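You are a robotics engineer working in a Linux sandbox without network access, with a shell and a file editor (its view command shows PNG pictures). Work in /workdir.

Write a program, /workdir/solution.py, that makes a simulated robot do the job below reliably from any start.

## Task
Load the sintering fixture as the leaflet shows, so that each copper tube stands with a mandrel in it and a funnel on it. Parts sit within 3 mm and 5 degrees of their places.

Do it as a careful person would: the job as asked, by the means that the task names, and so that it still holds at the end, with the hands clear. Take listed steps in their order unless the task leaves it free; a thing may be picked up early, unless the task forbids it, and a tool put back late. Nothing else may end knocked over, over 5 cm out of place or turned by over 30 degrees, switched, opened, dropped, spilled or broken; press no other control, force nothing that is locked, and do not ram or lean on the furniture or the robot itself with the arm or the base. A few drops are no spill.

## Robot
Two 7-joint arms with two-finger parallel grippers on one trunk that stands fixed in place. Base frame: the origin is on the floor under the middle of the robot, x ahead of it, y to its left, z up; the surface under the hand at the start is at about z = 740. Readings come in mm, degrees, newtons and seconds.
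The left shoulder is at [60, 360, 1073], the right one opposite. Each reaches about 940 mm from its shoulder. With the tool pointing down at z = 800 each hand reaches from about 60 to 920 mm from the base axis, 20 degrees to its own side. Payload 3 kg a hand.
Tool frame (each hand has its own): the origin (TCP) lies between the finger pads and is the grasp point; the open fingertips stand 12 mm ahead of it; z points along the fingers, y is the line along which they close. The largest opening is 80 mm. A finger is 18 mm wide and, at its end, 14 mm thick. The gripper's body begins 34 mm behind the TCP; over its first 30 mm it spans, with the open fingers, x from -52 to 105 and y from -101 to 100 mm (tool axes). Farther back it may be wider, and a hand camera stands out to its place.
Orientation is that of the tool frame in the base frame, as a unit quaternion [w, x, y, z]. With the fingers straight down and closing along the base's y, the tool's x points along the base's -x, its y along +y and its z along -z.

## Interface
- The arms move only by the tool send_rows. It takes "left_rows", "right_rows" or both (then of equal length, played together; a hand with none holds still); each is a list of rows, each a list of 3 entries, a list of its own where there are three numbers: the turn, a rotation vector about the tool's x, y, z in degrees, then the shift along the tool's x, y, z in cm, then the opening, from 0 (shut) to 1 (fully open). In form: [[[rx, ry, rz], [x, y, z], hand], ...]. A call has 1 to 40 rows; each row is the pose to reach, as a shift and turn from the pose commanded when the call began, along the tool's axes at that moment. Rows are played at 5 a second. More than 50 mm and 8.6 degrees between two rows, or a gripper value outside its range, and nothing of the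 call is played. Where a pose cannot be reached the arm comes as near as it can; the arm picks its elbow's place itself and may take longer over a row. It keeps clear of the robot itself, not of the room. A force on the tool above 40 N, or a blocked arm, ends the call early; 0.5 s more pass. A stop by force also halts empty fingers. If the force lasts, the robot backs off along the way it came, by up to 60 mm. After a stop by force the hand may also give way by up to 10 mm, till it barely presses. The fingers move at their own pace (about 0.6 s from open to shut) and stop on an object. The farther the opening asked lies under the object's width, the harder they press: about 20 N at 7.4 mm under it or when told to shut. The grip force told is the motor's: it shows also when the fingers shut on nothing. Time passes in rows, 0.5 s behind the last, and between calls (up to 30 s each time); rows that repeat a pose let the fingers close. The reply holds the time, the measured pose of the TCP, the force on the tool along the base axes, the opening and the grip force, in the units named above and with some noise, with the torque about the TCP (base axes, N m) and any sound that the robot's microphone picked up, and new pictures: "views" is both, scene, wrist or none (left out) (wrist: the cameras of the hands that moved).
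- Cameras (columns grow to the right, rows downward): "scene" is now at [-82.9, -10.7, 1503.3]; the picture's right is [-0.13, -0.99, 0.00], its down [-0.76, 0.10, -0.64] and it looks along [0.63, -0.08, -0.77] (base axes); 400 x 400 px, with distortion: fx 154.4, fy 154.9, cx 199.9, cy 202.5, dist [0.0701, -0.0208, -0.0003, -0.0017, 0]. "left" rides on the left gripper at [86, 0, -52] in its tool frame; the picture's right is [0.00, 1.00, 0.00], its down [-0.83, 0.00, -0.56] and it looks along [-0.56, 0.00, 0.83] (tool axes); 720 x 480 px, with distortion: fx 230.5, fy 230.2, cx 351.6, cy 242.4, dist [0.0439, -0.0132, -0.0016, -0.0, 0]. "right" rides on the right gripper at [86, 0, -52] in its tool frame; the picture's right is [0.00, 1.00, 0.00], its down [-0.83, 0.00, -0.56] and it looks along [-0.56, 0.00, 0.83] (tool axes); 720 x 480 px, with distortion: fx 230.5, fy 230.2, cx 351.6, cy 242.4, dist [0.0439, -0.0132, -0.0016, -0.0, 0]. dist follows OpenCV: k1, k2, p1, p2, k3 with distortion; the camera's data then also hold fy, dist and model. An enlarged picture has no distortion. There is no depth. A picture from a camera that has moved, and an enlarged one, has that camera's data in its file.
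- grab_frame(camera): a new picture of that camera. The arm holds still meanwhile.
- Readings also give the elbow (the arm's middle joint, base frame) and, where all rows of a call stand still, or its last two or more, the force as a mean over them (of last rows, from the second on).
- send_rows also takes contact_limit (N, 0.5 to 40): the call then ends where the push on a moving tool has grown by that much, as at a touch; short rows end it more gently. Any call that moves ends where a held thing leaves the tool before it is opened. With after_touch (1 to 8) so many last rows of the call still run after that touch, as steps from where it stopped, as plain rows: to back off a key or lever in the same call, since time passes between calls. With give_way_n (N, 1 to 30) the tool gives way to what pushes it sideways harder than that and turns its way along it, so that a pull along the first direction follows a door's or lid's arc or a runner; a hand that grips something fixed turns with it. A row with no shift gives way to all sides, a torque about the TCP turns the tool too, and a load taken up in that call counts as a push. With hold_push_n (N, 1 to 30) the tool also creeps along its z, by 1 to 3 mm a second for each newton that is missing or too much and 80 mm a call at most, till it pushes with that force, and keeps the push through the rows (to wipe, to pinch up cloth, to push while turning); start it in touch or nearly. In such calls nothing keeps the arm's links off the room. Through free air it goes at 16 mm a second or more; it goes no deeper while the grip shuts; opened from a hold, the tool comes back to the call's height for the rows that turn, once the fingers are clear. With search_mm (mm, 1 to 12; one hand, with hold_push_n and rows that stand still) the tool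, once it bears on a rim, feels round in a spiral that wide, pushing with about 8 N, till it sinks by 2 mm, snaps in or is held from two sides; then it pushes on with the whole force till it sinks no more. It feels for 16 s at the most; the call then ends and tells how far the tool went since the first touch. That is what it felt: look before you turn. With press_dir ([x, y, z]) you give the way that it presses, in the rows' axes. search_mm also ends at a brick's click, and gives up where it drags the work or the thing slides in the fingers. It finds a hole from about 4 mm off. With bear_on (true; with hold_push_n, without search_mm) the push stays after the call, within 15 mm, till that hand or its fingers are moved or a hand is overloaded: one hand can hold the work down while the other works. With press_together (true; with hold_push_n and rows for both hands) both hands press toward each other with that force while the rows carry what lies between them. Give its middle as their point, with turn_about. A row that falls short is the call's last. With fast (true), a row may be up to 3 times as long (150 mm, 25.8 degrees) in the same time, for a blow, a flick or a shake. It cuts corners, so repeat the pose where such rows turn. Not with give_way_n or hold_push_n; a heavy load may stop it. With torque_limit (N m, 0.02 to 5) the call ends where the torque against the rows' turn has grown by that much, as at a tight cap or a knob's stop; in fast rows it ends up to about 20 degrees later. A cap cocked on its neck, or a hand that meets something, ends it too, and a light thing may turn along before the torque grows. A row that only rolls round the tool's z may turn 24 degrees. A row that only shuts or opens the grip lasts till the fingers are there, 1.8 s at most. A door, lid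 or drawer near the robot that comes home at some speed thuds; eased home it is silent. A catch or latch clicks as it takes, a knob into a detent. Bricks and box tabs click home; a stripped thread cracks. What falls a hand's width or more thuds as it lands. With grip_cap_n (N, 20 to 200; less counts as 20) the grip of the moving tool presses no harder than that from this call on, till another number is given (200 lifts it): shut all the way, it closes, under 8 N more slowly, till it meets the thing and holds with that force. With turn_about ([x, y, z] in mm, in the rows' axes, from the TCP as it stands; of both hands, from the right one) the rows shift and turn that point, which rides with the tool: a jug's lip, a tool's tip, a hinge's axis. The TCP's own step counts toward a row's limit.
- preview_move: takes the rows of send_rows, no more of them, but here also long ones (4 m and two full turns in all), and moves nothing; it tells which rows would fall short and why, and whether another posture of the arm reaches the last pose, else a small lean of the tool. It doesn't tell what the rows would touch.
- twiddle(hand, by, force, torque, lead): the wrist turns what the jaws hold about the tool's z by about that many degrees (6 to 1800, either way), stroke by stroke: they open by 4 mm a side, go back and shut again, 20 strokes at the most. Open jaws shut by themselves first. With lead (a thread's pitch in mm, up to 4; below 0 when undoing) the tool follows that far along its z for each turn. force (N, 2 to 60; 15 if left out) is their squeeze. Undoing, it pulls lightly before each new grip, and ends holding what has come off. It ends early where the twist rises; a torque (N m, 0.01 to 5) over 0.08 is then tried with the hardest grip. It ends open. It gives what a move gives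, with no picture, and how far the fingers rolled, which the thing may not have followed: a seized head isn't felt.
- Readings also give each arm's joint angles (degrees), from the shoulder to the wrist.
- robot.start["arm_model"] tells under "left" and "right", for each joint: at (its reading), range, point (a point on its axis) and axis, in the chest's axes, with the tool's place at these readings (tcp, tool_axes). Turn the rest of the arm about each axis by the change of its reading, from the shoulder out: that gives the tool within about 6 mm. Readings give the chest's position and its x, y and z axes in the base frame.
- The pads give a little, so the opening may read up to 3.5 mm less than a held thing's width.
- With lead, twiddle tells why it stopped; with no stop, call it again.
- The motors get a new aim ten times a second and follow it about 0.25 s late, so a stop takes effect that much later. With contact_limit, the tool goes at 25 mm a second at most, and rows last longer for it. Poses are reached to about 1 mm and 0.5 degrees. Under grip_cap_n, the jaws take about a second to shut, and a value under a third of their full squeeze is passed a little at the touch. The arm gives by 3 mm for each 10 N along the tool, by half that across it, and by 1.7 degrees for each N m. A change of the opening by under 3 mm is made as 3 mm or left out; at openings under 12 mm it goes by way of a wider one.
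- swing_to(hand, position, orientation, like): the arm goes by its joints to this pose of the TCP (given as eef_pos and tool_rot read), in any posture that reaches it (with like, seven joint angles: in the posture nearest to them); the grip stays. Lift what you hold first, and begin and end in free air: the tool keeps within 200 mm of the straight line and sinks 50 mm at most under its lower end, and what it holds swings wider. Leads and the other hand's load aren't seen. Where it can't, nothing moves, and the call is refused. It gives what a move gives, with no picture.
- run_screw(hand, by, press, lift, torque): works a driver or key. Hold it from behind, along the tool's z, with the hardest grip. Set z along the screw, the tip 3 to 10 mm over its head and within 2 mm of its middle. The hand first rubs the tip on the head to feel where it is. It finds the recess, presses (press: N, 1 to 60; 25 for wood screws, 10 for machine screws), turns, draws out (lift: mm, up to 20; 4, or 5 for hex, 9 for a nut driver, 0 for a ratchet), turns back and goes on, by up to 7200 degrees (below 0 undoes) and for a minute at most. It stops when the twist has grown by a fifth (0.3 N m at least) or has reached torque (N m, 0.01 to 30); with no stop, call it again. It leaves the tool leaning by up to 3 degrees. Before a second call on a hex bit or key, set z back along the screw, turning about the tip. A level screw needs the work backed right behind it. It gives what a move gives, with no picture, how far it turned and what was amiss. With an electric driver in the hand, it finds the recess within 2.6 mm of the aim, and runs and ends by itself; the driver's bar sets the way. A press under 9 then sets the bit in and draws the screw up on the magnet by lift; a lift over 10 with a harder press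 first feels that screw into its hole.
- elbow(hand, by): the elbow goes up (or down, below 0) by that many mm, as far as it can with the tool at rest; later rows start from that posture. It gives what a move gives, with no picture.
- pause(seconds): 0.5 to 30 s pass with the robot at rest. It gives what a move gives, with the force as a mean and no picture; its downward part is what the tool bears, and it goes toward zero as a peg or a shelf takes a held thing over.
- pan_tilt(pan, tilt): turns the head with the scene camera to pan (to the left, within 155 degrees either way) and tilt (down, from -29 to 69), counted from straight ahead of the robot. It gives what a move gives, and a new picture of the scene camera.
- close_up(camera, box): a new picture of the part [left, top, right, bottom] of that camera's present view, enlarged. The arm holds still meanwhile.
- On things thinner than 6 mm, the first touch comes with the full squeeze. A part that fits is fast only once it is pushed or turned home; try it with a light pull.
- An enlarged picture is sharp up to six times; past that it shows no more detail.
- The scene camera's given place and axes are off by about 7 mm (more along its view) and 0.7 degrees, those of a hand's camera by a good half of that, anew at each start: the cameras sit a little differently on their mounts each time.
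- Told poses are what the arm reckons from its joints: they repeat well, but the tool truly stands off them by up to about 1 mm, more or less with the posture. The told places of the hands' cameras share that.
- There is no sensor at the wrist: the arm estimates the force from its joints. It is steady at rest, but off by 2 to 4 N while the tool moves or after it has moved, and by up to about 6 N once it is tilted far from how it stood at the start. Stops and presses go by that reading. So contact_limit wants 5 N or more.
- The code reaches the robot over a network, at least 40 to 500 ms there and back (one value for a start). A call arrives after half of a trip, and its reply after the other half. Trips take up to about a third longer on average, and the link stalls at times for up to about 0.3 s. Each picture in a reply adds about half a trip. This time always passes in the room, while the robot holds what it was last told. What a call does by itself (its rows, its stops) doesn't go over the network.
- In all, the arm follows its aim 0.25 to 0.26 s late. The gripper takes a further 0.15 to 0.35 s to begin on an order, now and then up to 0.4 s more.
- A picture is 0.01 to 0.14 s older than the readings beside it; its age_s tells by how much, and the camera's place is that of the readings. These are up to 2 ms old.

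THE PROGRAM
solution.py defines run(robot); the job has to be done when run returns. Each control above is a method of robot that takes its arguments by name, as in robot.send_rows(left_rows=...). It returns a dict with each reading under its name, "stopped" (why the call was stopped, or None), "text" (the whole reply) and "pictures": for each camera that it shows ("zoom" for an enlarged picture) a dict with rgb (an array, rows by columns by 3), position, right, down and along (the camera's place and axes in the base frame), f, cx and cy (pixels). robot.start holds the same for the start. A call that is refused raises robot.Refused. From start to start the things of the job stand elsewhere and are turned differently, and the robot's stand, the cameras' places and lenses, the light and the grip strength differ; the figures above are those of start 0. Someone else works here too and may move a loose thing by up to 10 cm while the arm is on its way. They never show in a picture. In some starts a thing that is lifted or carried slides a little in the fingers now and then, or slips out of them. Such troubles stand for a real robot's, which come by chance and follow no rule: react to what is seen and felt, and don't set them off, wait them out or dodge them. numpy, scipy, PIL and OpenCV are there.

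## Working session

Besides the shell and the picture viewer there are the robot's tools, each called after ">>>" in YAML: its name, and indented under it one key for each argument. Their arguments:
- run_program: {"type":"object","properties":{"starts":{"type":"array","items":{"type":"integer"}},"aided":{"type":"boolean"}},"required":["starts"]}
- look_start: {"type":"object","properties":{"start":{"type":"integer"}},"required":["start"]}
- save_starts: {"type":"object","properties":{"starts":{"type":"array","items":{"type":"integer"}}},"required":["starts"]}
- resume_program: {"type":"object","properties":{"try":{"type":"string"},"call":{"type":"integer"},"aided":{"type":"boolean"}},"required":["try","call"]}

Start 0 reads:
clock: 0.0
left_eef_pos: [557.8, 246.8, 1066.1]
left_tool_rot: [0.0, 0.0, 1.0, 0.0]
left_wrist_force: [0.0, 0.0, 0.0]
left_ft_torque: [0.0, 0.0, 0.0]
left_finger_gap: 80.0
left_finger_force: 0.0
left_joint angles: [7.0, -6.0, 5.6, 126.3, 0.7, 59.7, 12.3]
left_elbow: [108.0, 346.0, 1396.1]
right_eef_pos: [555.0, -272.5, 995.0]
right_tool_rot: [0.0, 0.0, 1.0, 0.0]
right_wrist_force: [0.0, 0.0, 0.0]
right_ft_torque: [0.0, 0.0, 0.0]
right_finger_gap: 80.0
right_finger_force: 0.0
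right_joint angles: [5.5, -2.1, 4.6, 133.1, 0.2, 49.0, 9.9]
right_elbow: [130.0, -347.0, 1392.0]
chest position: [0.2, -0.1, 1073.0]
chest axes: [[1.0, -0.0002, 0.0], [0.0002, 1.0, 0.0], [0.0, 0.0, 1.0]]
head pan, tilt: [-7.5, 50.4]
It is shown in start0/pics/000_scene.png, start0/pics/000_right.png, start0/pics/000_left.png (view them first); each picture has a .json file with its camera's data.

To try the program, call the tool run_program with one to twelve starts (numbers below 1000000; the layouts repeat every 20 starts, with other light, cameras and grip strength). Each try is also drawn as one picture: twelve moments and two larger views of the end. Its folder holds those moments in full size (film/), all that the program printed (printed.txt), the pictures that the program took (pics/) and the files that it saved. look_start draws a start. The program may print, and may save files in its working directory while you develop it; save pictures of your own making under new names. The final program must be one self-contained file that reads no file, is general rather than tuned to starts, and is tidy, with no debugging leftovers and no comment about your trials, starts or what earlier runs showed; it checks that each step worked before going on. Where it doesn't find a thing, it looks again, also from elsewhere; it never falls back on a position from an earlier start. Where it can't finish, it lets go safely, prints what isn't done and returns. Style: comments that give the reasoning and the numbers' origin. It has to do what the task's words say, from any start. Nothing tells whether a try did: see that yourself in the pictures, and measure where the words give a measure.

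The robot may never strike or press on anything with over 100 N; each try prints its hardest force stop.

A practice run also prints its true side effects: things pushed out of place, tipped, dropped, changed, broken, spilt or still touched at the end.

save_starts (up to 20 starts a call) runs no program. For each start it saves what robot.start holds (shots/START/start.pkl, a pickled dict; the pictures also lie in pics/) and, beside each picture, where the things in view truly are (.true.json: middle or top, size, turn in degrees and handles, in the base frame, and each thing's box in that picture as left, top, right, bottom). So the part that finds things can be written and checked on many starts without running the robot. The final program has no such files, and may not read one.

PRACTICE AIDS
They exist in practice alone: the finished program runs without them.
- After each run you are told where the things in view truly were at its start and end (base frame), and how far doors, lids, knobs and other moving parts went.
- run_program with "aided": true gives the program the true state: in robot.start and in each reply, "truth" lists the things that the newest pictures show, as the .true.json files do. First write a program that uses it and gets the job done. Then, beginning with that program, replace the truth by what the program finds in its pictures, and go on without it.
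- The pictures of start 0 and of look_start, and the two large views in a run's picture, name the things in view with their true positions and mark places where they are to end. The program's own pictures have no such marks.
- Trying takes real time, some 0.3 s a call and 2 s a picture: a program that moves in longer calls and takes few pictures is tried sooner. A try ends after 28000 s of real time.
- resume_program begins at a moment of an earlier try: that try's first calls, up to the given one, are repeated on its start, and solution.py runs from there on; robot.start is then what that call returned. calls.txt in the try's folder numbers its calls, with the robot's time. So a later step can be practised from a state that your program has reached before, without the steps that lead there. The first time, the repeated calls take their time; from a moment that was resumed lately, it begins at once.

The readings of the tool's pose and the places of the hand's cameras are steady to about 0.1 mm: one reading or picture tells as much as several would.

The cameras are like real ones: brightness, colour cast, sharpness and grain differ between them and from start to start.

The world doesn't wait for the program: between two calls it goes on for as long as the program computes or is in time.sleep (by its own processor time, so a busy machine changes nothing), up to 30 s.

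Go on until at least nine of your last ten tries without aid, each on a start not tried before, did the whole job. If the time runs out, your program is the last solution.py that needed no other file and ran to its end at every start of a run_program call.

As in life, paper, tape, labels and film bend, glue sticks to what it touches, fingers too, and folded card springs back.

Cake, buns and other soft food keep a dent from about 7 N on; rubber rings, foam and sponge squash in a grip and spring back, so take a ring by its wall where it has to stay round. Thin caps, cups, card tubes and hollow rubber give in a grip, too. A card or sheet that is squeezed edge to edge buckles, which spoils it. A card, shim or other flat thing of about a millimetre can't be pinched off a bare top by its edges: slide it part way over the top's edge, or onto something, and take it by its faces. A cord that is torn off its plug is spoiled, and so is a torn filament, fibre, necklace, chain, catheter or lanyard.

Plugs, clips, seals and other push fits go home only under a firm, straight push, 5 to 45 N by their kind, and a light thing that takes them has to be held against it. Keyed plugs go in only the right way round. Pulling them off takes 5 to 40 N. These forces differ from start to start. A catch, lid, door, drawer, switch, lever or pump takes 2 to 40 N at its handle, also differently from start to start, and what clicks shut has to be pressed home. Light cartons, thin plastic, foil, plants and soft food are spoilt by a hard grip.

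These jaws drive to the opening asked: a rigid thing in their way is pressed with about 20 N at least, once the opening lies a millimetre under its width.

```bash
cd /workdir; ls -laR . | head -50; for f in start0/pics/*.json; do echo $f; cat $f; echo; done
```

```text
.:
total 16
drwxr-xr-x  4 agent agent 4096 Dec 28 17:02 .
drwxr-xr-x 22 root  root  4096 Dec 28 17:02 ..
drwxr-xr-x  2 agent agent 4096 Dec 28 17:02 pics
drwxr-xr-x  3 agent agent 4096 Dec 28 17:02 start0

./pics:
total 8
drwxr-xr-x 2 agent agent 4096 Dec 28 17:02 .
drwxr-xr-x 4 agent agent 4096 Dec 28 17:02 ..

./start0:
total 12
drwxr-xr-x 3 agent agent 4096 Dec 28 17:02 .
drwxr-xr-x 4 agent agent 4096 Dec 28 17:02 ..
drwxr-xr-x 2 agent agent 4096 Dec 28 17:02 pics

./start0/pics:
total 1152
drwxr-xr-x 2 agent agent   4096 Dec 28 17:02 .
drwxr-xr-x 3 agent agent   4096 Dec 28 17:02 ..
-rw-r--r-- 1 agent agent    271 Jan  1  1970 000_left.json
-rw-r--r-- 1 agent agent 505242 Jan  1  1970 000_left.png
-rw-r--r-- 1 agent agent    273 Jan  1  1970 000_right.json
-rw-r--r-- 1 agent agent 386327 Jan  1  1970 000_right.png
-rw-r--r-- 1 agent agent    277 Jan  1  1970 000_scene.json
-rw-r--r-- 1 agent agent 260141 Jan  1  1970 000_scene.png
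start0/pics/000_left.json
{"position": [471.6, 248.7, 1118.4], "right": [0.001, 1.0, -0.0007], "down": [0.8261, -0.0005, 0.5636], "along": [0.5636, -0.0012, -0.8261], "f": 230.5, "cx": 351.6, "cy": 242.4, "fy": 230.2, "dist": [0.0439, -0.0132, -0.0016, -0.0, 0], "model": "radial", "age_s": 0.024}
start0/pics/000_right.json
{"position": [469.7, -272.9, 1047.3], "right": [0.0009, 1.0, -0.0008], "down": [0.8261, -0.0003, 0.5635], "along": [0.5635, -0.0011, -0.8261], "f": 230.5, "cx": 351.6, "cy": 242.4, "fy": 230.2, "dist": [0.0439, -0.0132, -0.0016, -0.0, 0], "model": "radial", "age_s": 0.033}
start0/pics/000_scene.json
{"position": [-82.9, -10.7, 1503.3], "right": [-0.1314, -0.9913, 0.0], "down": [-0.7638, 0.1012, -0.6374], "along": [0.6319, -0.0837, -0.7705], "f": 154.4, "cx": 199.9, "cy": 202.5, "fy": 154.9, "dist": [0.0701, -0.0208, -0.0003, -0.0017, 0], "model": "radial", "age_s": 0.042}
```

View /workdir/start0/pics/000_scene.png

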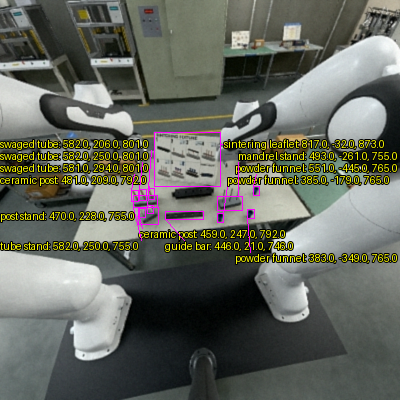

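View /workdir/start0/pics/000_right.png

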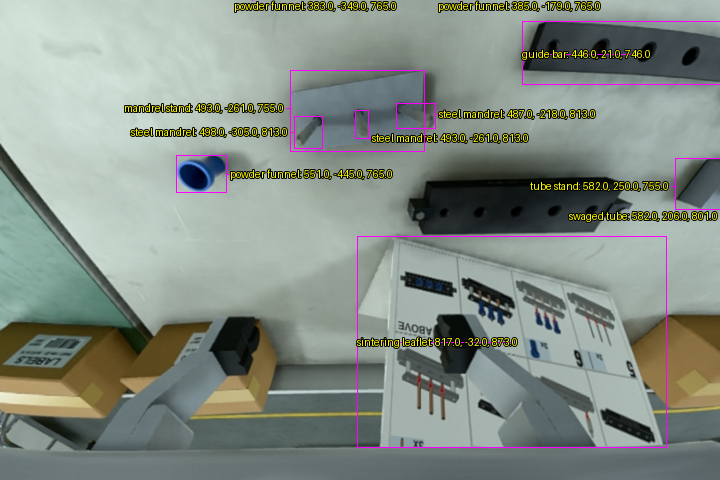

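View /workdir/start0/pics/000_left.png

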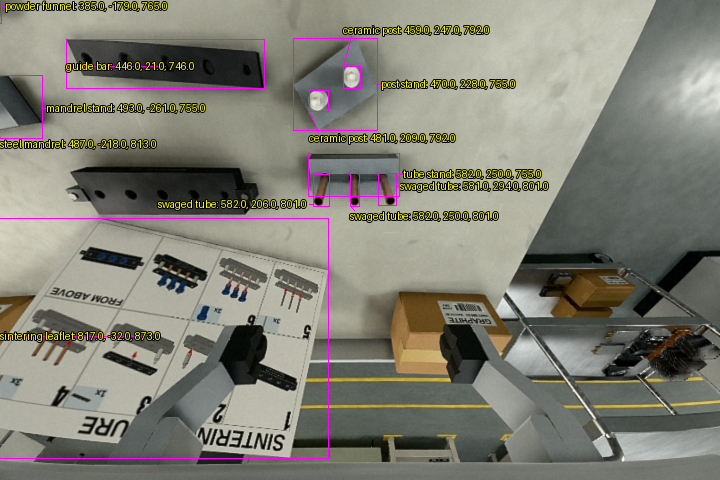

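>>> save_starts:
  starts: [0,1,2,3,4,5,6,7,8,9,10,11,12,13,14,15,16,17,18,19]

```text
shots/0: start.pkl, pics/000_scene.true.json, pics/000_right.true.json, pics/000_left.true.json
shots/1: start.pkl, pics/000_scene.true.json, pics/000_right.true.json, pics/000_left.true.json
shots/2: start.pkl, pics/000_scene.true.json, pics/000_right.true.json, pics/000_left.true.json
shots/3: start.pkl, pics/000_scene.true.json, pics/000_right.true.json, pics/000_left.true.json
shots/4: start.pkl, pics/000_scene.true.json, pics/000_right.true.json, pics/000_left.true.json
shots/5: start.pkl, pics/000_scene.true.json, pics/000_right.true.json, pics/000_left.true.json
shots/6: start.pkl, pics/000_scene.true.json, pics/000_right.true.json, pics/000_left.true.json
shots/7: start.pkl, pics/000_scene.true.json, pics/000_right.true.json, pics/000_left.true.json
shots/8: start.pkl, pics/000_scene.true.json, pics/000_right.true.json, pics/000_left.true.json
shots/9: start.pkl, pics/000_scene.true.json, pics/000_right.true.json, pics/000_left.true.json
shots/10: start.pkl, pics/000_scene.true.json, pics/000_right.true.json, pics/000_left.true.json
shots/11: start.pkl, pics/000_scene.true.json, pics/000_right.true.json, pics/000_left.true.json
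shots/12: start.pkl, pics/000_scene.true.json, pics/000_right.true.json, pics/000_left.true.json
shots/13: start.pkl, pics/000_scene.true.json, pics/000_right.true.json, pics/000_left.true.json
shots/14: start.pkl, pics/000_scene.true.json, pics/000_right.true.json, pics/000_left.true.json
shots/15: start.pkl, pics/000_scene.true.json, pics/000_right.true.json, pics/000_left.true.json
shots/16: start.pkl, pics/000_scene.true.json, pics/000_right.true.json, pics/000_left.true.json
shots/17: start.pkl, pics/000_scene.true.json, pics/000_right.true.json, pics/000_left.true.json
shots/18: start.pkl, pics/000_scene.true.json, pics/000_right.true.json, pics/000_left.true.json
shots/19: start.pkl, pics/000_scene.true.json, pics/000_right.true.json, pics/000_left.true.json
```

```bash
cd /workdir; nproc; free -g; python3 -c "import cv2, scipy, numpy, PIL, sys; print(sys.version, cv2.__version__, scipy.__version__, numpy.__version__)"; pip list 2>/dev/null | head -50
```

```text
2
               total        used        free      shared  buff/cache   available
Mem:               3           0           3           0           0           3
Swap:              0           0           0
3.13.15 (main, Aug  5 2026, 12:25:43) [GCC 15.3.0] 4.12.0 1.16.1 2.3.5
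```

```bash
cd /workdir; ls -R shots/0; for c in scene left right; do cat shots/0/pics/000_$c.true.json; echo; echo; done; python3 -c "
import pickle
s=pickle.load(open('shots/0/start.pkl','rb'))
for k,v in s.items():
    if k=='pictures':
        for c,p in v.items(): print(c,{a:(b if a!='rgb' else b.shape) for a,b in p.items()})
    else: print(k,':',v)
"
```

```text
shots/0:
pics
start.pkl

shots/0/pics:
000_left.json
000_left.png
000_left.true.json
000_right.json
000_right.png
000_right.true.json
000_scene.json
000_scene.png
000_scene.true.json
{"time_s": 0.0, "things": [{"name": "ceramic post", "centre": [459.0, 247.0, 792.0], "size": [18.0, 18.0, 81.0], "yaw": -61.0, "tilt": 0, "foot_top_z": [752.0, 833.0], "box": [139, 208, 145, 217]}, {"name": "ceramic post", "centre": [481.0, 209.0, 792.0], "size": [18.0, 18.0, 81.0], "yaw": -61.0, "tilt": 0, "foot_top_z": [752.0, 833.0], "box": [147, 205, 153, 213]}, {"name": "guide bar", "centre": [446.0, 21.0, 746.0], "size": [220.0, 36.0, 12.0], "yaw": -93.0, "tilt": 0, "foot_top_z": [740.0, 752.0], "box": [165, 211, 203, 219]}, {"name": "swaged tube", "centre": [581.0, 294.0, 801.0], "size": [12.0, 12.0, 110.0], "yaw": -90.0, "tilt": 0, "foot_top_z": [746.0, 856.0], "box": [131, 190, 138, 201]}, {"name": "swaged tube", "centre": [582.0, 250.0, 801.0], "size": [12.0, 12.0, 110.0], "yaw": -90.0, "tilt": 0, "foot_top_z": [746.0, 856.0], "box": [139, 189, 146, 200]}, {"name": "swaged tube", "centre": [582.0, 206.0, 801.0], "size": [12.0, 12.0, 110.0], "yaw": -90.0, "tilt": 0, "foot_top_z": [746.0, 856.0], "box": [148, 188, 154, 199]}, {"name": "steel mandrel", "centre": [487.0, -218.0, 813.0], "size": [7.0, 7.0, 135.0], "yaw": -83.0, "tilt": 0, "foot_top_z": [746.0, 881.0]}, {"name": "steel mandrel", "centre": [493.0, -261.0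, 813.0], "size": [7.0, 7.0, 135.0], "yaw": -83.0, "tilt": 0, "foot_top_z": [746.0, 881.0]}, {"name": "steel mandrel", "centre": [498.0, -305.0, 813.0], "size": [7.0, 7.0, 135.0], "yaw": -83.0, "tilt": 0, "foot_top_z": [746.0, 881.0]}, {"name": "powder funnel", "centre": [385.0, -179.0, 765.0], "size": [34.0, 34.0, 50.0], "yaw": 0.0, "tilt": 0, "foot_top_z": [740.0, 790.0], "box": [217, 213, 223, 222]}, {"name": "powder funnel", "centre": [551.0, -445.0, 765.0], "size": [34.0, 34.0, 50.0], "yaw": 131.0, "tilt": 0, "foot_top_z": [740.0, 790.0], "box": [253, 186, 259, 195]}, {"name": "powder funnel", "centre": [383.0, -349.0, 765.0], "size": [34.0, 34.0, 50.0], "yaw": 141.0, "tilt": 0, "foot_top_z": [740.0, 790.0], "box": [247, 209, 254, 218]}, {"name": "mandrel stand", "centre": [493.0, -261.0, 755.0], "size": [132.0, 56.0, 30.0], "yaw": -83.0, "tilt": 0, "foot_top_z": [740.0, 770.0], "box": [217, 196, 242, 210]}, {"name": "tube stand", "centre": [582.0, 250.0, 755.0], "size": [132.0, 56.0, 30.0], "yaw": -90.0, "tilt": 0, "foot_top_z": [740.0, 770.0], "box": [133, 195, 157, 207]}, {"name": "post stand", "centre": [470.0, 228.0, 755.0], "size": [88.0, 56.0, 30.0], "yaw": -61.0, "tilt": 0, "foot_top_z": [740.0, 770.0], "box": [138, 207, 158, 224]}, {"name": "sintering leaflet", "centre": [817.0, -32.0, 873.0], "size": [420.0, 193.0, 265.0], "yaw": -108.0, "tilt": 0, "foot_top_z": [740.0, 1005.0], "box": [154, 132, 220, 186]}]}

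{"time_s": 0.0, "things": [{"name": "ceramic post", "centre": [459.0, 247.0, 792.0], "size": [18.0, 18.0, 81.0], "yaw": -61.0, "tilt": 0, "foot_top_z": [752.0, 833.0], "box": [343, 66, 360, 88]}, {"name": "ceramic post", "centre": [481.0, 209.0, 792.0], "size": [18.0, 18.0, 81.0], "yaw": -61.0, "tilt": 0, "foot_top_z": [752.0, 833.0], "box": [309, 90, 328, 111]}, {"name": "guide bar", "centre": [446.0, 21.0, 746.0], "size": [220.0, 36.0, 12.0], "yaw": -93.0, "tilt": 0, "foot_top_z": [740.0, 752.0], "box": [66, 39, 264, 88]}, {"name": "swaged tube", "centre": [581.0, 294.0, 801.0], "size": [12.0, 12.0, 110.0], "yaw": -90.0, "tilt": 0, "foot_top_z": [746.0, 856.0], "box": [378, 173, 396, 205]}, {"name": "swaged tube", "centre": [582.0, 250.0, 801.0], "size": [12.0, 12.0, 110.0], "yaw": -90.0, "tilt": 0, "foot_top_z": [746.0, 856.0], "box": [350, 173, 359, 206]}, {"name": "swaged tube", "centre": [582.0, 206.0, 801.0], "size": [12.0, 12.0, 110.0], "yaw": -90.0, "tilt": 0, "foot_top_z": [746.0, 856.0], "box": [313, 174, 329, 206]}, {"name": "steel mandrel", "centre": [487.0, -218.0, 813.0], "size": [7.0, 7.0, 135.0], "yaw": -83.0, "tilt": 0, "foot_top_z": [746.0, 881.0], "box": [-39, 102, -8, 112]}, {"name": "steel mandrel", "centre": [493.0, -261.0, 813.0], "size": [7.0, 7.0, 135.0], "yaw": -83.0, "tilt": 0, "foot_top_z": [746.0, 881.0]}, {"name": "steel mandrel", "centre": [498.0, -305.0, 813.0], "size": [7.0, 7.0, 135.0], "yaw": -83.0, "tilt": 0, "foot_top_z": [746.0, 881.0]}, {"name": "powder funnel", "centre": [385.0, -179.0, 765.0], "size": [34.0, 34.0, 50.0], "yaw": 0.0, "tilt": 0, "foot_top_z": [740.0, 790.0], "box": [-28, -11, 1, 23]}, {"name": "powder funnel", "centre": [551.0, -445.0, 765.0], "size": [34.0, 34.0, 50.0], "yaw": 131.0, "tilt": 0, "foot_top_z": [740.0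, 790.0]}, {"name": "powder funnel", "centre": [383.0, -349.0, 765.0], "size": [34.0, 34.0, 50.0], "yaw": 141.0, "tilt": 0, "foot_top_z": [740.0, 790.0]}, {"name": "mandrel stand", "centre": [493.0, -261.0, 755.0], "size": [132.0, 56.0, 30.0], "yaw": -83.0, "tilt": 0, "foot_top_z": [740.0, 770.0], "box": [-40, 75, 42, 138]}, {"name": "tube stand", "centre": [582.0, 250.0, 755.0], "size": [132.0, 56.0, 30.0], "yaw": -90.0, "tilt": 0, "foot_top_z": [740.0, 770.0], "box": [308, 153, 399, 196]}, {"name": "post stand", "centre": [470.0, 228.0, 755.0], "size": [88.0, 56.0, 30.0], "yaw": -61.0, "tilt": 0, "foot_top_z": [740.0, 770.0], "box": [293, 38, 377, 130]}, {"name": "sintering leaflet", "centre": [817.0, -32.0, 873.0], "size": [420.0, 193.0, 265.0], "yaw": -108.0, "tilt": 0, "foot_top_z": [740.0, 1005.0], "box": [-42, 218, 328, 458]}]}

{"time_s": 0.0, "things": [{"name": "ceramic post", "centre": [459.0, 247.0, 792.0], "size": [18.0, 18.0, 81.0], "yaw": -61.0, "tilt": 0, "foot_top_z": [752.0, 833.0]}, {"name": "ceramic post", "centre": [481.0, 209.0, 792.0], "size": [18.0, 18.0, 81.0], "yaw": -61.0, "tilt": 0, "foot_top_z": [752.0, 833.0]}, {"name": "guide bar", "centre": [446.0, 21.0, 746.0], "size": [220.0, 36.0, 12.0], "yaw": -93.0, "tilt": 0, "foot_top_z": [740.0, 752.0], "box": [522, 21, 740, 84]}, {"name": "swaged tube", "centre": [581.0, 294.0, 801.0], "size": [12.0, 12.0, 110.0], "yaw": -90.0, "tilt": 0, "foot_top_z": [746.0, 856.0]}, {"name": "swaged tube", "centre": [582.0, 250.0, 801.0], "size": [12.0, 12.0, 110.0], "yaw": -90.0, "tilt": 0, "foot_top_z": [746.0, 856.0]}, {"name": "swaged tube", "centre": [582.0, 206.0, 801.0], "size": [12.0, 12.0, 110.0], "yaw": -90.0, "tilt": 0, "foot_top_z": [746.0, 856.0], "box": [726, 183, 745, 198]}, {"name": "steel mandrel",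 "centre": [487.0, -218.0, 813.0], "size": [7.0, 7.0, 135.0], "yaw": -83.0, "tilt": 0, "foot_top_z": [746.0, 881.0], "box": [396, 103, 435, 128]}, {"name": "steel mandrel", "centre": [493.0, -261.0, 813.0], "size": [7.0, 7.0, 135.0], "yaw": -83.0, "tilt": 0, "foot_top_z": [746.0, 881.0], "box": [355, 110, 368, 138]}, {"name": "steel mandrel", "centre": [498.0, -305.0, 813.0], "size": [7.0, 7.0, 135.0], "yaw": -83.0, "tilt": 0, "foot_top_z": [746.0, 881.0], "box": [294, 116, 322, 148]}, {"name": "powder funnel", "centre": [385.0, -179.0, 765.0], "size": [34.0, 34.0, 50.0], "yaw": 0.0, "tilt": 0, "foot_top_z": [740.0, 790.0], "box": [438, -27, 478, -14]}, {"name": "powder funnel", "centre": [551.0, -445.0, 765.0], "size": [34.0, 34.0, 50.0], "yaw": 131.0, "tilt": 0, "foot_top_z": [740.0, 790.0], "box": [176, 155, 226, 192]}, {"name": "powder funnel", "centre": [383.0, -349.0, 765.0], "size": [34.0, 34.0, 50.0], "yaw": 141.0, "tilt": 0, "foot_top_z": [740.0, 790.0], "box": [234, -27, 271, -14]}, {"name": "mandrel stand", "centre": [493.0, -261.0, 755.0], "size": [132.0, 56.0, 30.0], "yaw": -83.0, "tilt": 0, "foot_top_z": [740.0, 770.0], "box": [290, 70, 424, 151]}, {"name": "tube stand", "centre": [582.0, 250.0, 755.0], "size": [132.0, 56.0, 30.0], "yaw": -90.0, "tilt": 0, "foot_top_z": [740.0, 770.0], "box": [675, 158, 746, 209]}, {"name": "post stand", "centre": [470.0, 228.0, 755.0], "size": [88.0, 56.0, 30.0], "yaw": -61.0, "tilt": 0, "foot_top_z": [740.0, 770.0]}, {"name": "sintering leaflet", "centre": [817.0, -32.0, 873.0], "size": [420.0, 193.0, 265.0], "yaw": -108.0, "tilt": 0, "foot_top_z": [740.0, 1005.0], "box": [357, 236, 666, 447]}]}

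stopped : None
text : clock: 0.0
left_eef_pos: [557.8, 246.8, 1066.1]
left_tool_rot: [0.0, 0.0, 1.0, 0.0]
left_wrist_force: [0.0, 0.0, 0.0]
left_ft_torque: [0.0, 0.0, 0.0]
left_finger_gap: 80.0
left_finger_force: 0.0
left_joint angles: [7.0, -6.0, 5.6, 126.3, 0.7, 59.7, 12.3]
left_elbow: [108.0, 346.0, 1396.1]
right_eef_pos: [555.0, -272.5, 995.0]
right_tool_rot: [0.0, 0.0, 1.0, 0.0]
right_wrist_force: [0.0, 0.0, 0.0]
right_ft_torque: [0.0, 0.0, 0.0]
right_finger_gap: 80.0
right_finger_force: 0.0
right_joint angles: [5.5, -2.1, 4.6, 133.1, 0.2, 49.0, 9.9]
right_elbow: [130.0, -347.0, 1392.0]
chest position: [0.2, -0.1, 1073.0]
chest axes: [[1.0, -0.0002, 0.0], [0.0002, 1.0, 0.0], [0.0, 0.0, 1.0]]
head pan, tilt: [-7.5, 50.4]
clock : 0.0
left_eef_pos : [557.8, 246.8, 1066.1]
left_tool_rot : [0.0, 0.0, 1.0, 0.0]
left_wrist_force : [0.0, 0.0, 0.0]
left_ft_torque : [0.0, 0.0, 0.0]
left_finger_gap : 80.0
left_finger_force : 0.0
left_joint angles : [7.0, -6.0, 5.6, 126.3, 0.7, 59.7, 12.3]
left_elbow : [108.0, 346.0, 1396.1]
right_eef_pos : [555.0, -272.5, 995.0]
right_tool_rot : [0.0, 0.0, 1.0, 0.0]
right_wrist_force : [0.0, 0.0, 0.0]
right_ft_torque : [0.0, 0.0, 0.0]
right_finger_gap : 80.0
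right_finger_force : 0.0
right_joint angles : [5.5, -2.1, 4.6, 133.1, 0.2, 49.0, 9.9]
right_elbow : [130.0, -347.0, 1392.0]
chest position : [0.2, -0.1, 1073.0]
chest axes : [[1.0, -0.0002, 0.0], [0.0002, 1.0, 0.0], [0.0, 0.0, 1.0]]
head pan, tilt : [-7.5, 50.4]
scene {'position': array([ -82.9,  -10.7, 1503.3]), 'right': array([-0.1314, -0.9913,  0.    ]), 'down': array([-0.7638,  0.1012, -0.6374]), 'along': array([ 0.6319, -0.0837, -0.7705]), 'f': 154.4, 'cx': 199.9, 'cy': 202.5, 'fy': 154.9, 'dist': array([ 0.0701, -0.0208, -0.0003, -0.0017,  0.    ]), 'model': 'radial', 'age_s': 0.042, 'rgb': (400, 400, 3)}
right {'position': array([ 469.7, -272.9, 1047.3]), 'right': array([ 9.e-04,  1.e+00, -8.e-04]), 'down': array([ 8.261e-01, -3.000e-04,  5.635e-01]), 'along': array([ 0.5635, -0.0011, -0.8261]), 'f': 230.5, 'cx': 351.6, 'cy': 242.4, 'fy': 230.2, 'dist': array([ 0.0439, -0.0132, -0.0016, -0.    ,  0.    ]), 'model': 'radial', 'age_s': 0.033, 'rgb': (480, 720, 3)}
left {'position': array([ 471.6,  248.7, 1118.4]), 'right': array([ 1.e-03,  1.e+00, -7.e-04]), 'down': array([ 8.261e-01, -5.000e-04,  5.636e-01]), 'along': array([ 0.5636, -0.0012, -0.8261]), 'f': 230.5, 'cx': 351.6, 'cy': 242.4, 'fy': 230.2, 'dist': array([ 0.0439, -0.0132, -0.0016, -0.    ,  0.    ]), 'model': 'radial', 'age_s': 0.024, 'rgb': (480, 720, 3)}
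arm_model : {'left': {'at': [7.03, -5.96, 5.63, 126.28, 0.67, 59.65, 12.25], 'range': [[-164.0, 164.0], [-99.0, 99.0], [-164.0, 164.0], [6.0, 174.0], [-164.0, 164.0], [-33.0, 179.0], [-209.0, 119.0]], 'point': [[60.0, 360.0, 0.0], [60.0, 360.0, 0.0], [27.4, 364.0, 314.3], [107.5, 346.0, 322.8], [471.8, 265.7, 200.0], [471.8, 265.7, 200.0], [557.8, 247.0, 93.0]], 'axis': [[0.0, 0.0, -1.0], [0.1223, 0.9925, 0.0], [0.103, -0.0127, -0.9946], [0.2185, 0.9758, 0.0102], [-0.8432, 0.1835, 0.5053], [0.2127, 0.9771, 0.0], [0.0001, -0.0001, 1.0]], 'slides': [False, False, False, False, False, False, False], 'tcp': [557.8, 247.0, -7.0], 'tool_axes': [[-1.0, 0.0005, 0.0001], [0.0006, 1.0, 0.0001], [-0.0001, 0.0001, -1.0]]}, 'right': {'at': [5.45, -2.06, 4.56, 133.09, 0.22, 48.96, 9.88], 'range': [[-164.0, 164.0], [-99.0, 99.0], [-164.0, 164.0], [6.0, 174.0], [-164.0, 164.0], [-33.0, 179.0], [-209.0, 119.0]], 'point': [[60.0, -360.0, 0.0], [60.0, -360.0, 0.0], [48.7, -361.1, 315.8], [129.9, -346.7, 318.8], [468.6, -287.5, 128.9], [468.6, -287.5, 128.9], [555.3, -272.4, 21.9]], 'axis': [[0.0, 0.0, 1.0], [-0.0951, 0.9955, 0.0], [-0.0358, -0.0034, 0.9994], [-0.1739, 0.9848, -0.0029], [0.7432, 0.1293, -0.6565], [-0.1713, 0.9852, 0.0001], [0.0001, 0.0001, -1.0]], 'slides': [False, False, False, False, False, False, False], 'tcp': [555.3, -272.4, -78.1], 'tool_axes': [[-1.0, 0.0002, -0.0001], [0.0002, 1.0, 0.0001], [0.0001, 0.0001, -1.0]]}}
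```

```bash
cd /workdir; cat > sheet.py <<'E'
import sys, cv2, numpy as np
def sheet(files,out,cols,scale=1.0):
    ims=[cv2.imread(f) for f in files]
    ims=[cv2.resize(i,None,fx=scale,fy=scale,interpolation=cv2.INTER_AREA if scale<1 else cv2.INTER_CUBIC) for i in ims]
    h=max(i.shape[0] for i in ims); w=max(i.shape[1] for i in ims)
    rows=(len(ims)+cols-1)//cols
    S=np.zeros((rows*h,cols*w,3),np.uint8)
    for k,i in enumerate(ims):
        S[(k//cols)*h:(k//cols)*h+i.shape[0],(k%cols)*w:(k%cols)*w+i.shape[1]]=i
    cv2.imwrite(out,S)
if __name__=='__main__':
    sheet(sys.argv[4:],sys.argv[1],int(sys.argv[2]),float(sys.argv[3]))
E
python3 - <<'E'
import json,pickle,cv2,numpy as np
for s in range(20):
    st=pickle.load(open(f'/workdir/shots/{s}/start.pkl','rb'))
    T=json.load(open(f'/workdir/shots/{s}/pics/000_scene.true.json'))['things']
    print(s,st['left_eef_pos'],st['right_eef_pos'],st['head pan, tilt'],st['chest position'])
    d={}
    for t in T: d.setdefault(t['name'],[]).append(t)
    for n,l in d.items():
        if n in('ceramic post','swaged tube','steel mandrel'): print('   ',n,len(l),l[0]['size'],l[0]['foot_top_z']); continue
        print('   ',n,[(int(t['centre'][0]),int(t['centre'][1]),int(t['yaw'])) for t in l],l[0]['size'],l[0]['foot_top_z'])
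    if s>=3: break
ims=[]
for s in range(20):
    i=cv2.imread(f'/workdir/shots/{s}/pics/000_scene.png')[100:280,100:300]
    i=cv2.resize(i,None,fx=2,fy=2,interpolation=cv2.INTER_CUBIC); cv2.putText(i,str(s),(5,25),0,0.8,(0,255,255),2); ims.append(i)
cv2.imwrite('/workdir/v.png',np.vstack([np.hstack(ims[r*5:r*5+5]) for r in range(4)]))
E
```

```text
0 [557.8, 246.8, 1066.1] [555.0, -272.5, 995.0] [-7.5, 50.4] [0.2, -0.1, 1073.0]
    ceramic post 2 [18.0, 18.0, 81.0] [752.0, 833.0]
    guide bar [(446, 21, -93)] [220.0, 36.0, 12.0] [740.0, 752.0]
    swaged tube 3 [12.0, 12.0, 110.0] [746.0, 856.0]
    steel mandrel 3 [7.0, 7.0, 135.0] [746.0, 881.0]
    powder funnel [(385, -179, 0), (551, -445, 131), (383, -349, 141)] [34.0, 34.0, 50.0] [740.0, 790.0]
    mandrel stand [(493, -261, -83)] [132.0, 56.0, 30.0] [740.0, 770.0]
    tube stand [(582, 250, -90)] [132.0, 56.0, 30.0] [740.0, 770.0]
    post stand [(470, 228, -61)] [88.0, 56.0, 30.0] [740.0, 770.0]
    sintering leaflet [(817, -32, -108)] [420.0, 193.0, 265.0] [740.0, 1005.0]
1 [456.3, 255.3, 1017.1] [597.8, -191.7, 1040.7] [1.0, 39.1] [0.2, -0.1, 1073.0]
    ceramic post 2 [18.0, 18.0, 81.0] [752.0, 833.0]
    guide bar [(550, -40, -142)] [220.0, 36.0, 12.0] [740.0, 752.0]
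    swaged tube 3 [12.0, 12.0, 110.0] [746.0, 856.0]
    steel mandrel 3 [7.0, 7.0, 135.0] [746.0, 881.0]
    powder funnel [(512, -199, 125), (773, -379, -161), (582, -190, -128)] [34.0, 34.0, 50.0] [740.0, 790.0]
    post stand [(532, 243, -100)] [88.0, 56.0, 30.0] [740.0, 770.0]
    mandrel stand [(791, -224, -89)] [132.0, 56.0, 30.0] [740.0, 770.0]
    tube stand [(733, 313, -107)] [132.0, 56.0, 30.0] [740.0, 770.0]
2 [677.4, 168.8, 989.2] [504.1, -240.4, 1090.3] [-14.1, 51.7] [0.1, -0.1, 1073.1]
    ceramic post 2 [18.0, 18.0, 81.0] [752.0, 833.0]
    guide bar [(530, -261, 94)] [220.0, 36.0, 12.0] [740.0, 752.0]
    swaged tube 3 [12.0, 12.0, 110.0] [746.0, 856.0]
    steel mandrel 3 [7.0, 7.0, 135.0] [746.0, 881.0]
    powder funnel [(466, 18, -68), (718, -442, 136), (436, -288, -34)] [34.0, 34.0, 50.0] [740.0, 790.0]
    tube stand [(702, 75, -78)] [132.0, 56.0, 30.0] [740.0, 770.0]
    post stand [(523, 156, -84)] [88.0, 56.0, 30.0] [740.0, 770.0]
    graphite carton [(985, 350, -93)] [200.0, 150.0, 110.0] [740.0, 850.0]
    mandrel stand [(636, -444, -93)] [132.0, 56.0, 30.0] [740.0, 770.0]
3 [509.7, 275.0, 1034.1] [497.1, -184.6, 1090.8] [-7.0, 50.2] [0.1, 0.1, 1073.0]
    ceramic post 2 [18.0, 18.0, 81.0] [752.0, 833.0]
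    guide bar [(757, 1, 90)] [220.0, 36.0, 12.0] [740.0, 752.0]
    swaged tube 3 [12.0, 12.0, 110.0] [746.0, 856.0]
    steel mandrel 3 [7.0, 7.0, 135.0] [746.0, 881.0]
    powder funnel [(608, 53, 38), (560, -49, -138), (618, -404, -4)] [34.0, 34.0, 50.0] [740.0, 790.0]
    post stand [(502, 131, -99)] [88.0, 56.0, 30.0] [740.0, 770.0]
    tube stand [(700, 233, -120)] [132.0, 56.0, 30.0] [740.0, 770.0]
    mandrel stand [(563, -251, -97)] [132.0, 56.0, 30.0] [740.0, 770.0]
```

View /workdir/v.png

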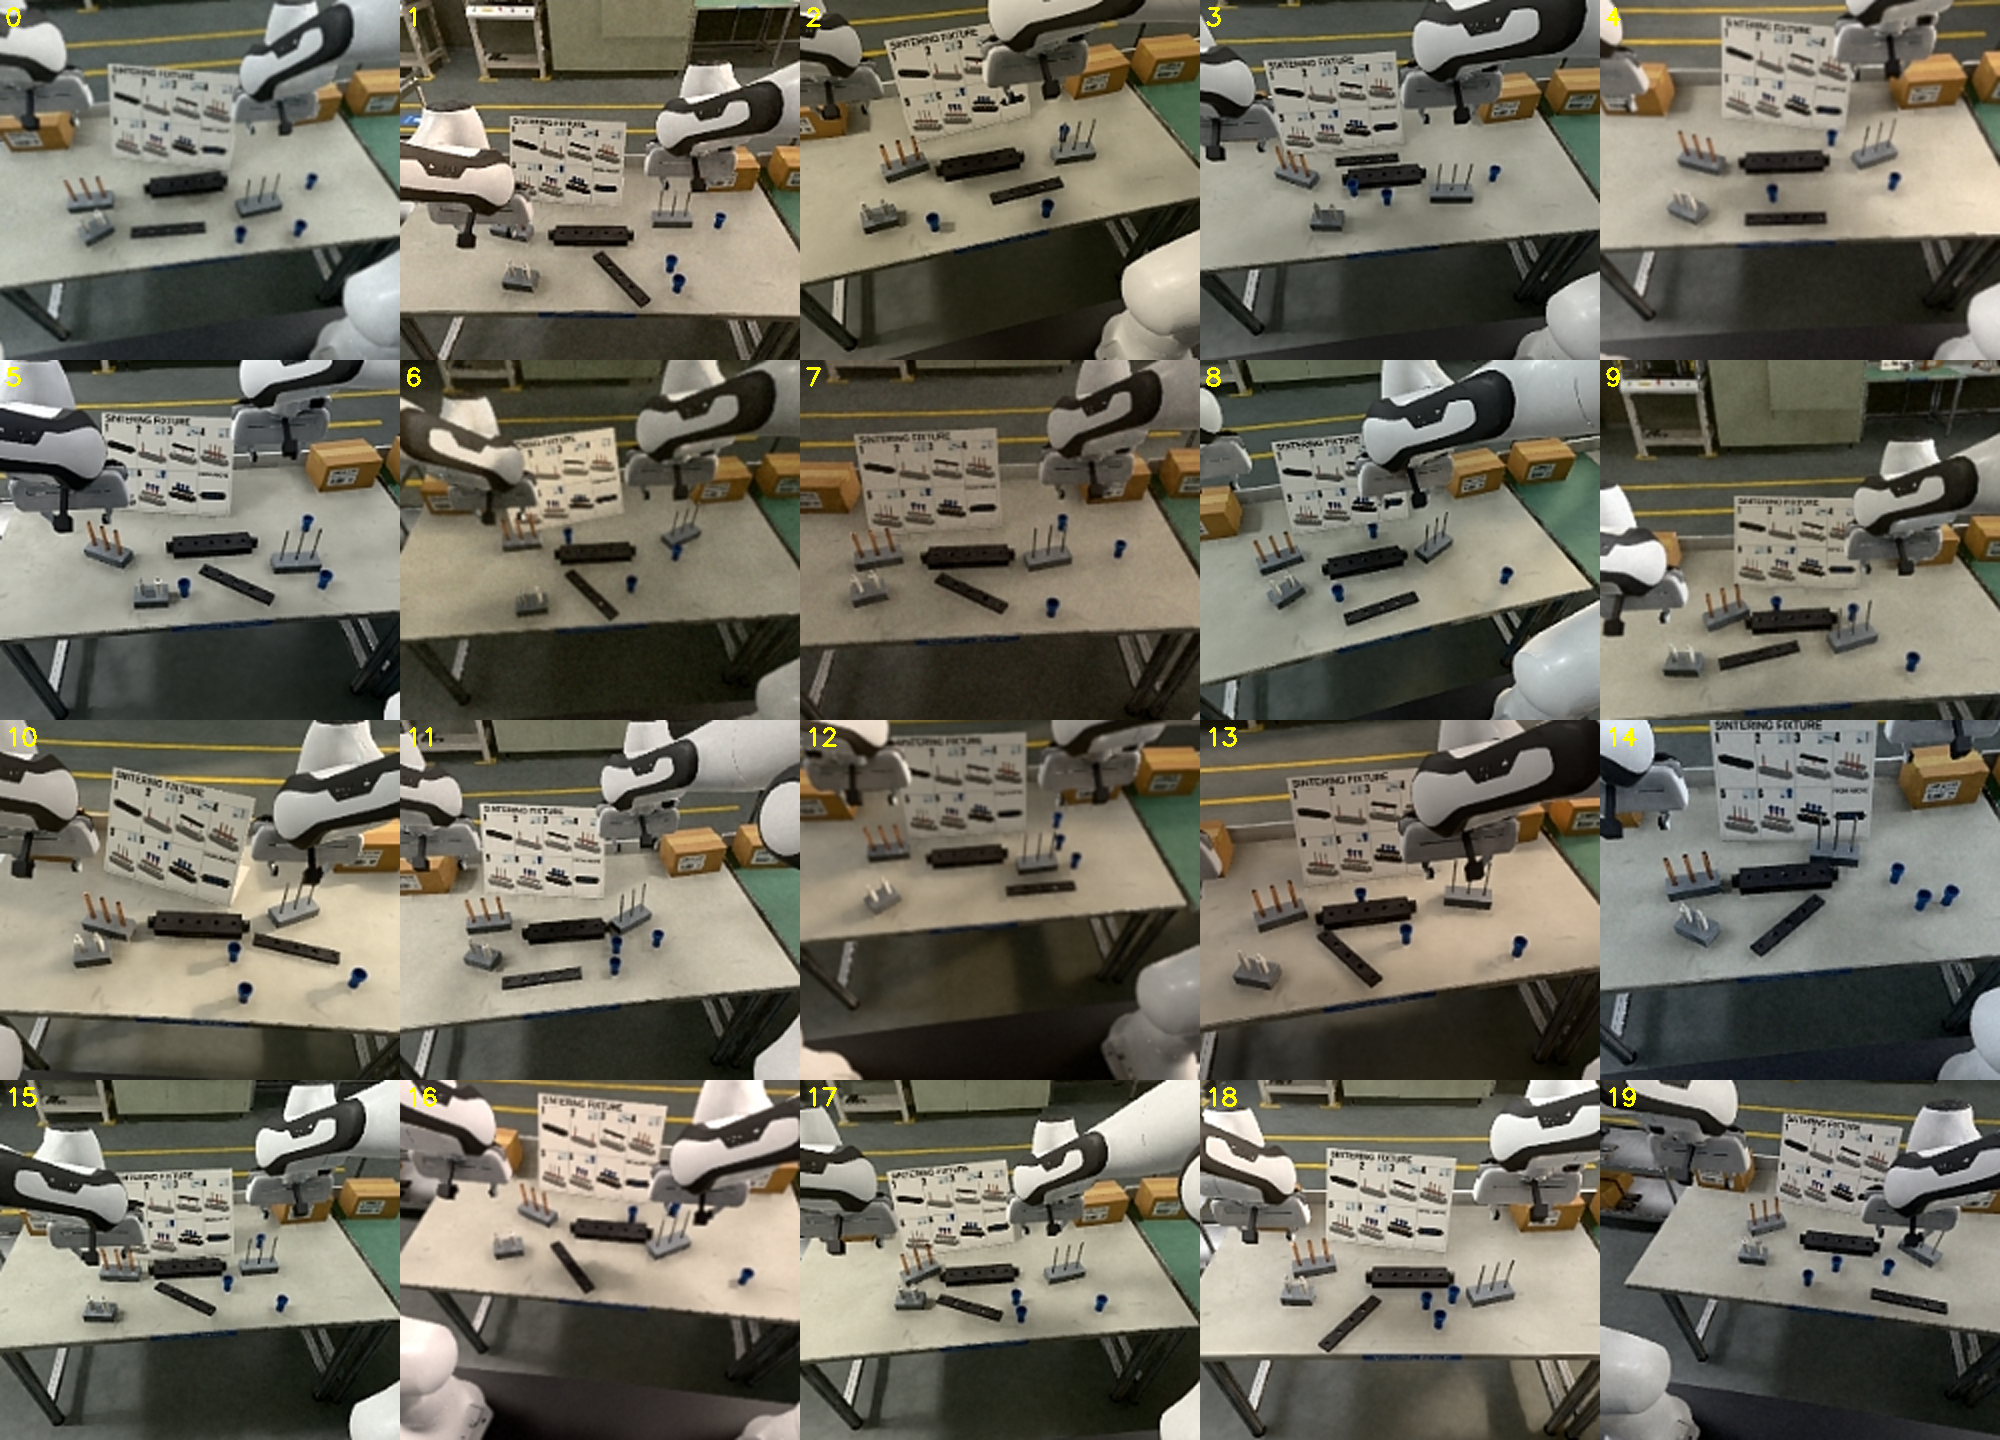

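```bash
cd /workdir; cat > solution.py <<'E'
import numpy as np
def run(robot):
    r=robot.close_up(camera='scene',box=[150,125,225,190]); print(r['text']); print({k:v for k,v in r['pictures']['zoom'].items() if k!='rgb'}, r['pictures']['zoom']['rgb'].shape)
    for cam,box in [('left',[0,215,170,345]),('left',[160,215,330,345]),('left',[0,300,170,450]),('left',[150,320,320,460]),
      ('right',[385,235,505,345]),('right',[500,255,640,355]),('right',[385,330,505,450]),
      ('left',[60,150,270,230]),('left',[60,25,270,100]),('left',[285,30,405,135]),('left',[295,140,415,220]),('right',[285,60,440,160]),('right',[165,140,245,205])]:
        r=robot.close_up(camera=cam,box=box); print({k:v for k,v in r['pictures']['zoom'].items() if k!='rgb'}, r['pictures']['zoom']['rgb'].shape, r['clock'])
    print(r.keys())
    print([a for a in dir(robot)])
E
```

```text
(no output)
```

>>> run_program:
  starts: [0]
  aided: true

```text
start 0: the program crashed; ended at 0 s after 2 calls; force stops 0; side effects: none; picture: runs/002_start0/film.png
truly, at the start (base frame, mm): ceramic post middle [459.0, 247.0, 792.0], turned -61.0 degrees; ceramic post middle [481.0, 209.0, 792.0], turned -61.0 degrees; guide bar middle [446.0, 21.0, 746.0], turned -93.0 degrees; swaged tube middle [581.0, 294.0, 801.0], turned -90.0 degrees; swaged tube middle [582.0, 250.0, 801.0], turned -90.0 degrees; swaged tube middle [582.0, 206.0, 801.0], turned -90.0 degrees; steel mandrel middle [487.0, -218.0, 813.0], turned -83.0 degrees; steel mandrel middle [493.0, -261.0, 813.0], turned -83.0 degrees; steel mandrel middle [498.0, -305.0, 813.0], turned -83.0 degrees; powder funnel middle [385.0, -179.0, 765.0], turned 0.0 degrees; powder funnel middle [551.0, -445.0, 765.0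], turned 131.0 degrees; powder funnel middle [383.0, -349.0, 765.0], turned 141.0 degrees; mandrel stand middle [493.0, -261.0, 755.0], turned -83.0 degrees; tube stand middle [582.0, 250.0, 755.0], turned -90.0 degrees; post stand middle [470.0, 228.0, 755.0], turned -61.0 degrees; sintering leaflet middle [817.0, -32.0, 873.0], turned -108.0 degrees
truly, at the end (base frame, mm): ceramic post middle [459.0, 247.0, 792.0], turned -61.0 degrees; ceramic post middle [481.0, 209.0, 792.0], turned -61.0 degrees; guide bar middle [446.0, 21.0, 746.0], turned -93.0 degrees; swaged tube middle [581.0, 294.0, 801.0], turned -90.0 degrees; swaged tube middle [582.0, 250.0, 801.0], turned -90.0 degrees; swaged tube middle [582.0, 206.0, 801.0], turned -90.0 degrees; steel mandrel middle [487.0, -218.0, 813.0], turned -83.0 degrees; steel mandrel middle [493.0, -261.0, 813.0], turned -83.0 degrees; steel mandrel middle [498.0, -305.0, 813.0], turned -83.0 degrees; powder funnel middle [385.0, -179.0, 765.0], turned 0.0 degrees; powder funnel middle [551.0, -445.0, 765.0], turned 131.0 degrees; powder funnel middle [383.0, -349.0, 765.0], turned 141.0 degrees; mandrel stand middle [493.0, -261.0, 755.0], turned -83.0 degrees; tube stand middle [582.0, 250.0, 755.0], turned -90.0 degrees; post stand middle [470.0, 228.0, 755.0], turned -61.0 degrees; sintering leaflet middle [817.0, -32.0, 873.0], turned -108.0 degrees
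5.37 times; it has an f, cx and cy of its own
{'position': array([ -82.9,  -10.7, 1503.3]), 'right': array([-0.1312, -0.9914,  0.    ]), 'down': array([-0.7638,  0.1011, -0.6374]), 'along': array([ 0.6319, -0.0836, -0.7705]), 'f': 829.7, 'cx': 265.4, 'cy': 437.0, 'age_s': 0.032} (400, 400, 3)
Traceback (most recent call last):
  File "solution.py", line 7, in run
    r=robot.close_up(camera=cam,box=box); print({k:v for k,v in r['pictures']['zoom'].items() if k!='rgb'}, r['pictures']['zoom']['rgb'].shape, r['clock'])
                                                                                                                                                ~^^^^^^^^^
KeyError: 'clock'
```

```bash
cd /workdir; sed -i "s/, r\['clock'\])/, r['text'])/" solution.py; ls -R runs; cat runs/*/printed.txt | head -20
```

```text
runs:
002_start0

runs/002_start0:
calls.txt
film
film.png
pics
printed.txt
solution.py

runs/002_start0/film:
00_0s.png
01_0s.png
02_0s.png
03_0s.png
04_0s.png
05_0s.png
06_0s.png
07_0s.png
08_0s.png
09_0s.png
10_0s.png
11_0s.png

runs/002_start0/pics:
000_left.json
000_left.png
000_right.json
000_right.png
000_scene.json
000_scene.png
001_zoom.json
001_zoom.png
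002_zoom.json
002_zoom.png
5.37 times; it has an f, cx and cy of its own
{'position': array([ -82.9,  -10.7, 1503.3]), 'right': array([-0.1312, -0.9914,  0.    ]), 'down': array([-0.7638,  0.1011, -0.6374]), 'along': array([ 0.6319, -0.0836, -0.7705]), 'f': 829.7, 'cx': 265.4, 'cy': 437.0, 'age_s': 0.032} (400, 400, 3)
Traceback (most recent call last):
  File "solution.py", line 7, in run
    r=robot.close_up(camera=cam,box=box); print({k:v for k,v in r['pictures']['zoom'].items() if k!='rgb'}, r['pictures']['zoom']['rgb'].shape, r['clock'])
                                                                                                                                                ~^^^^^^^^^
KeyError: 'clock'
```

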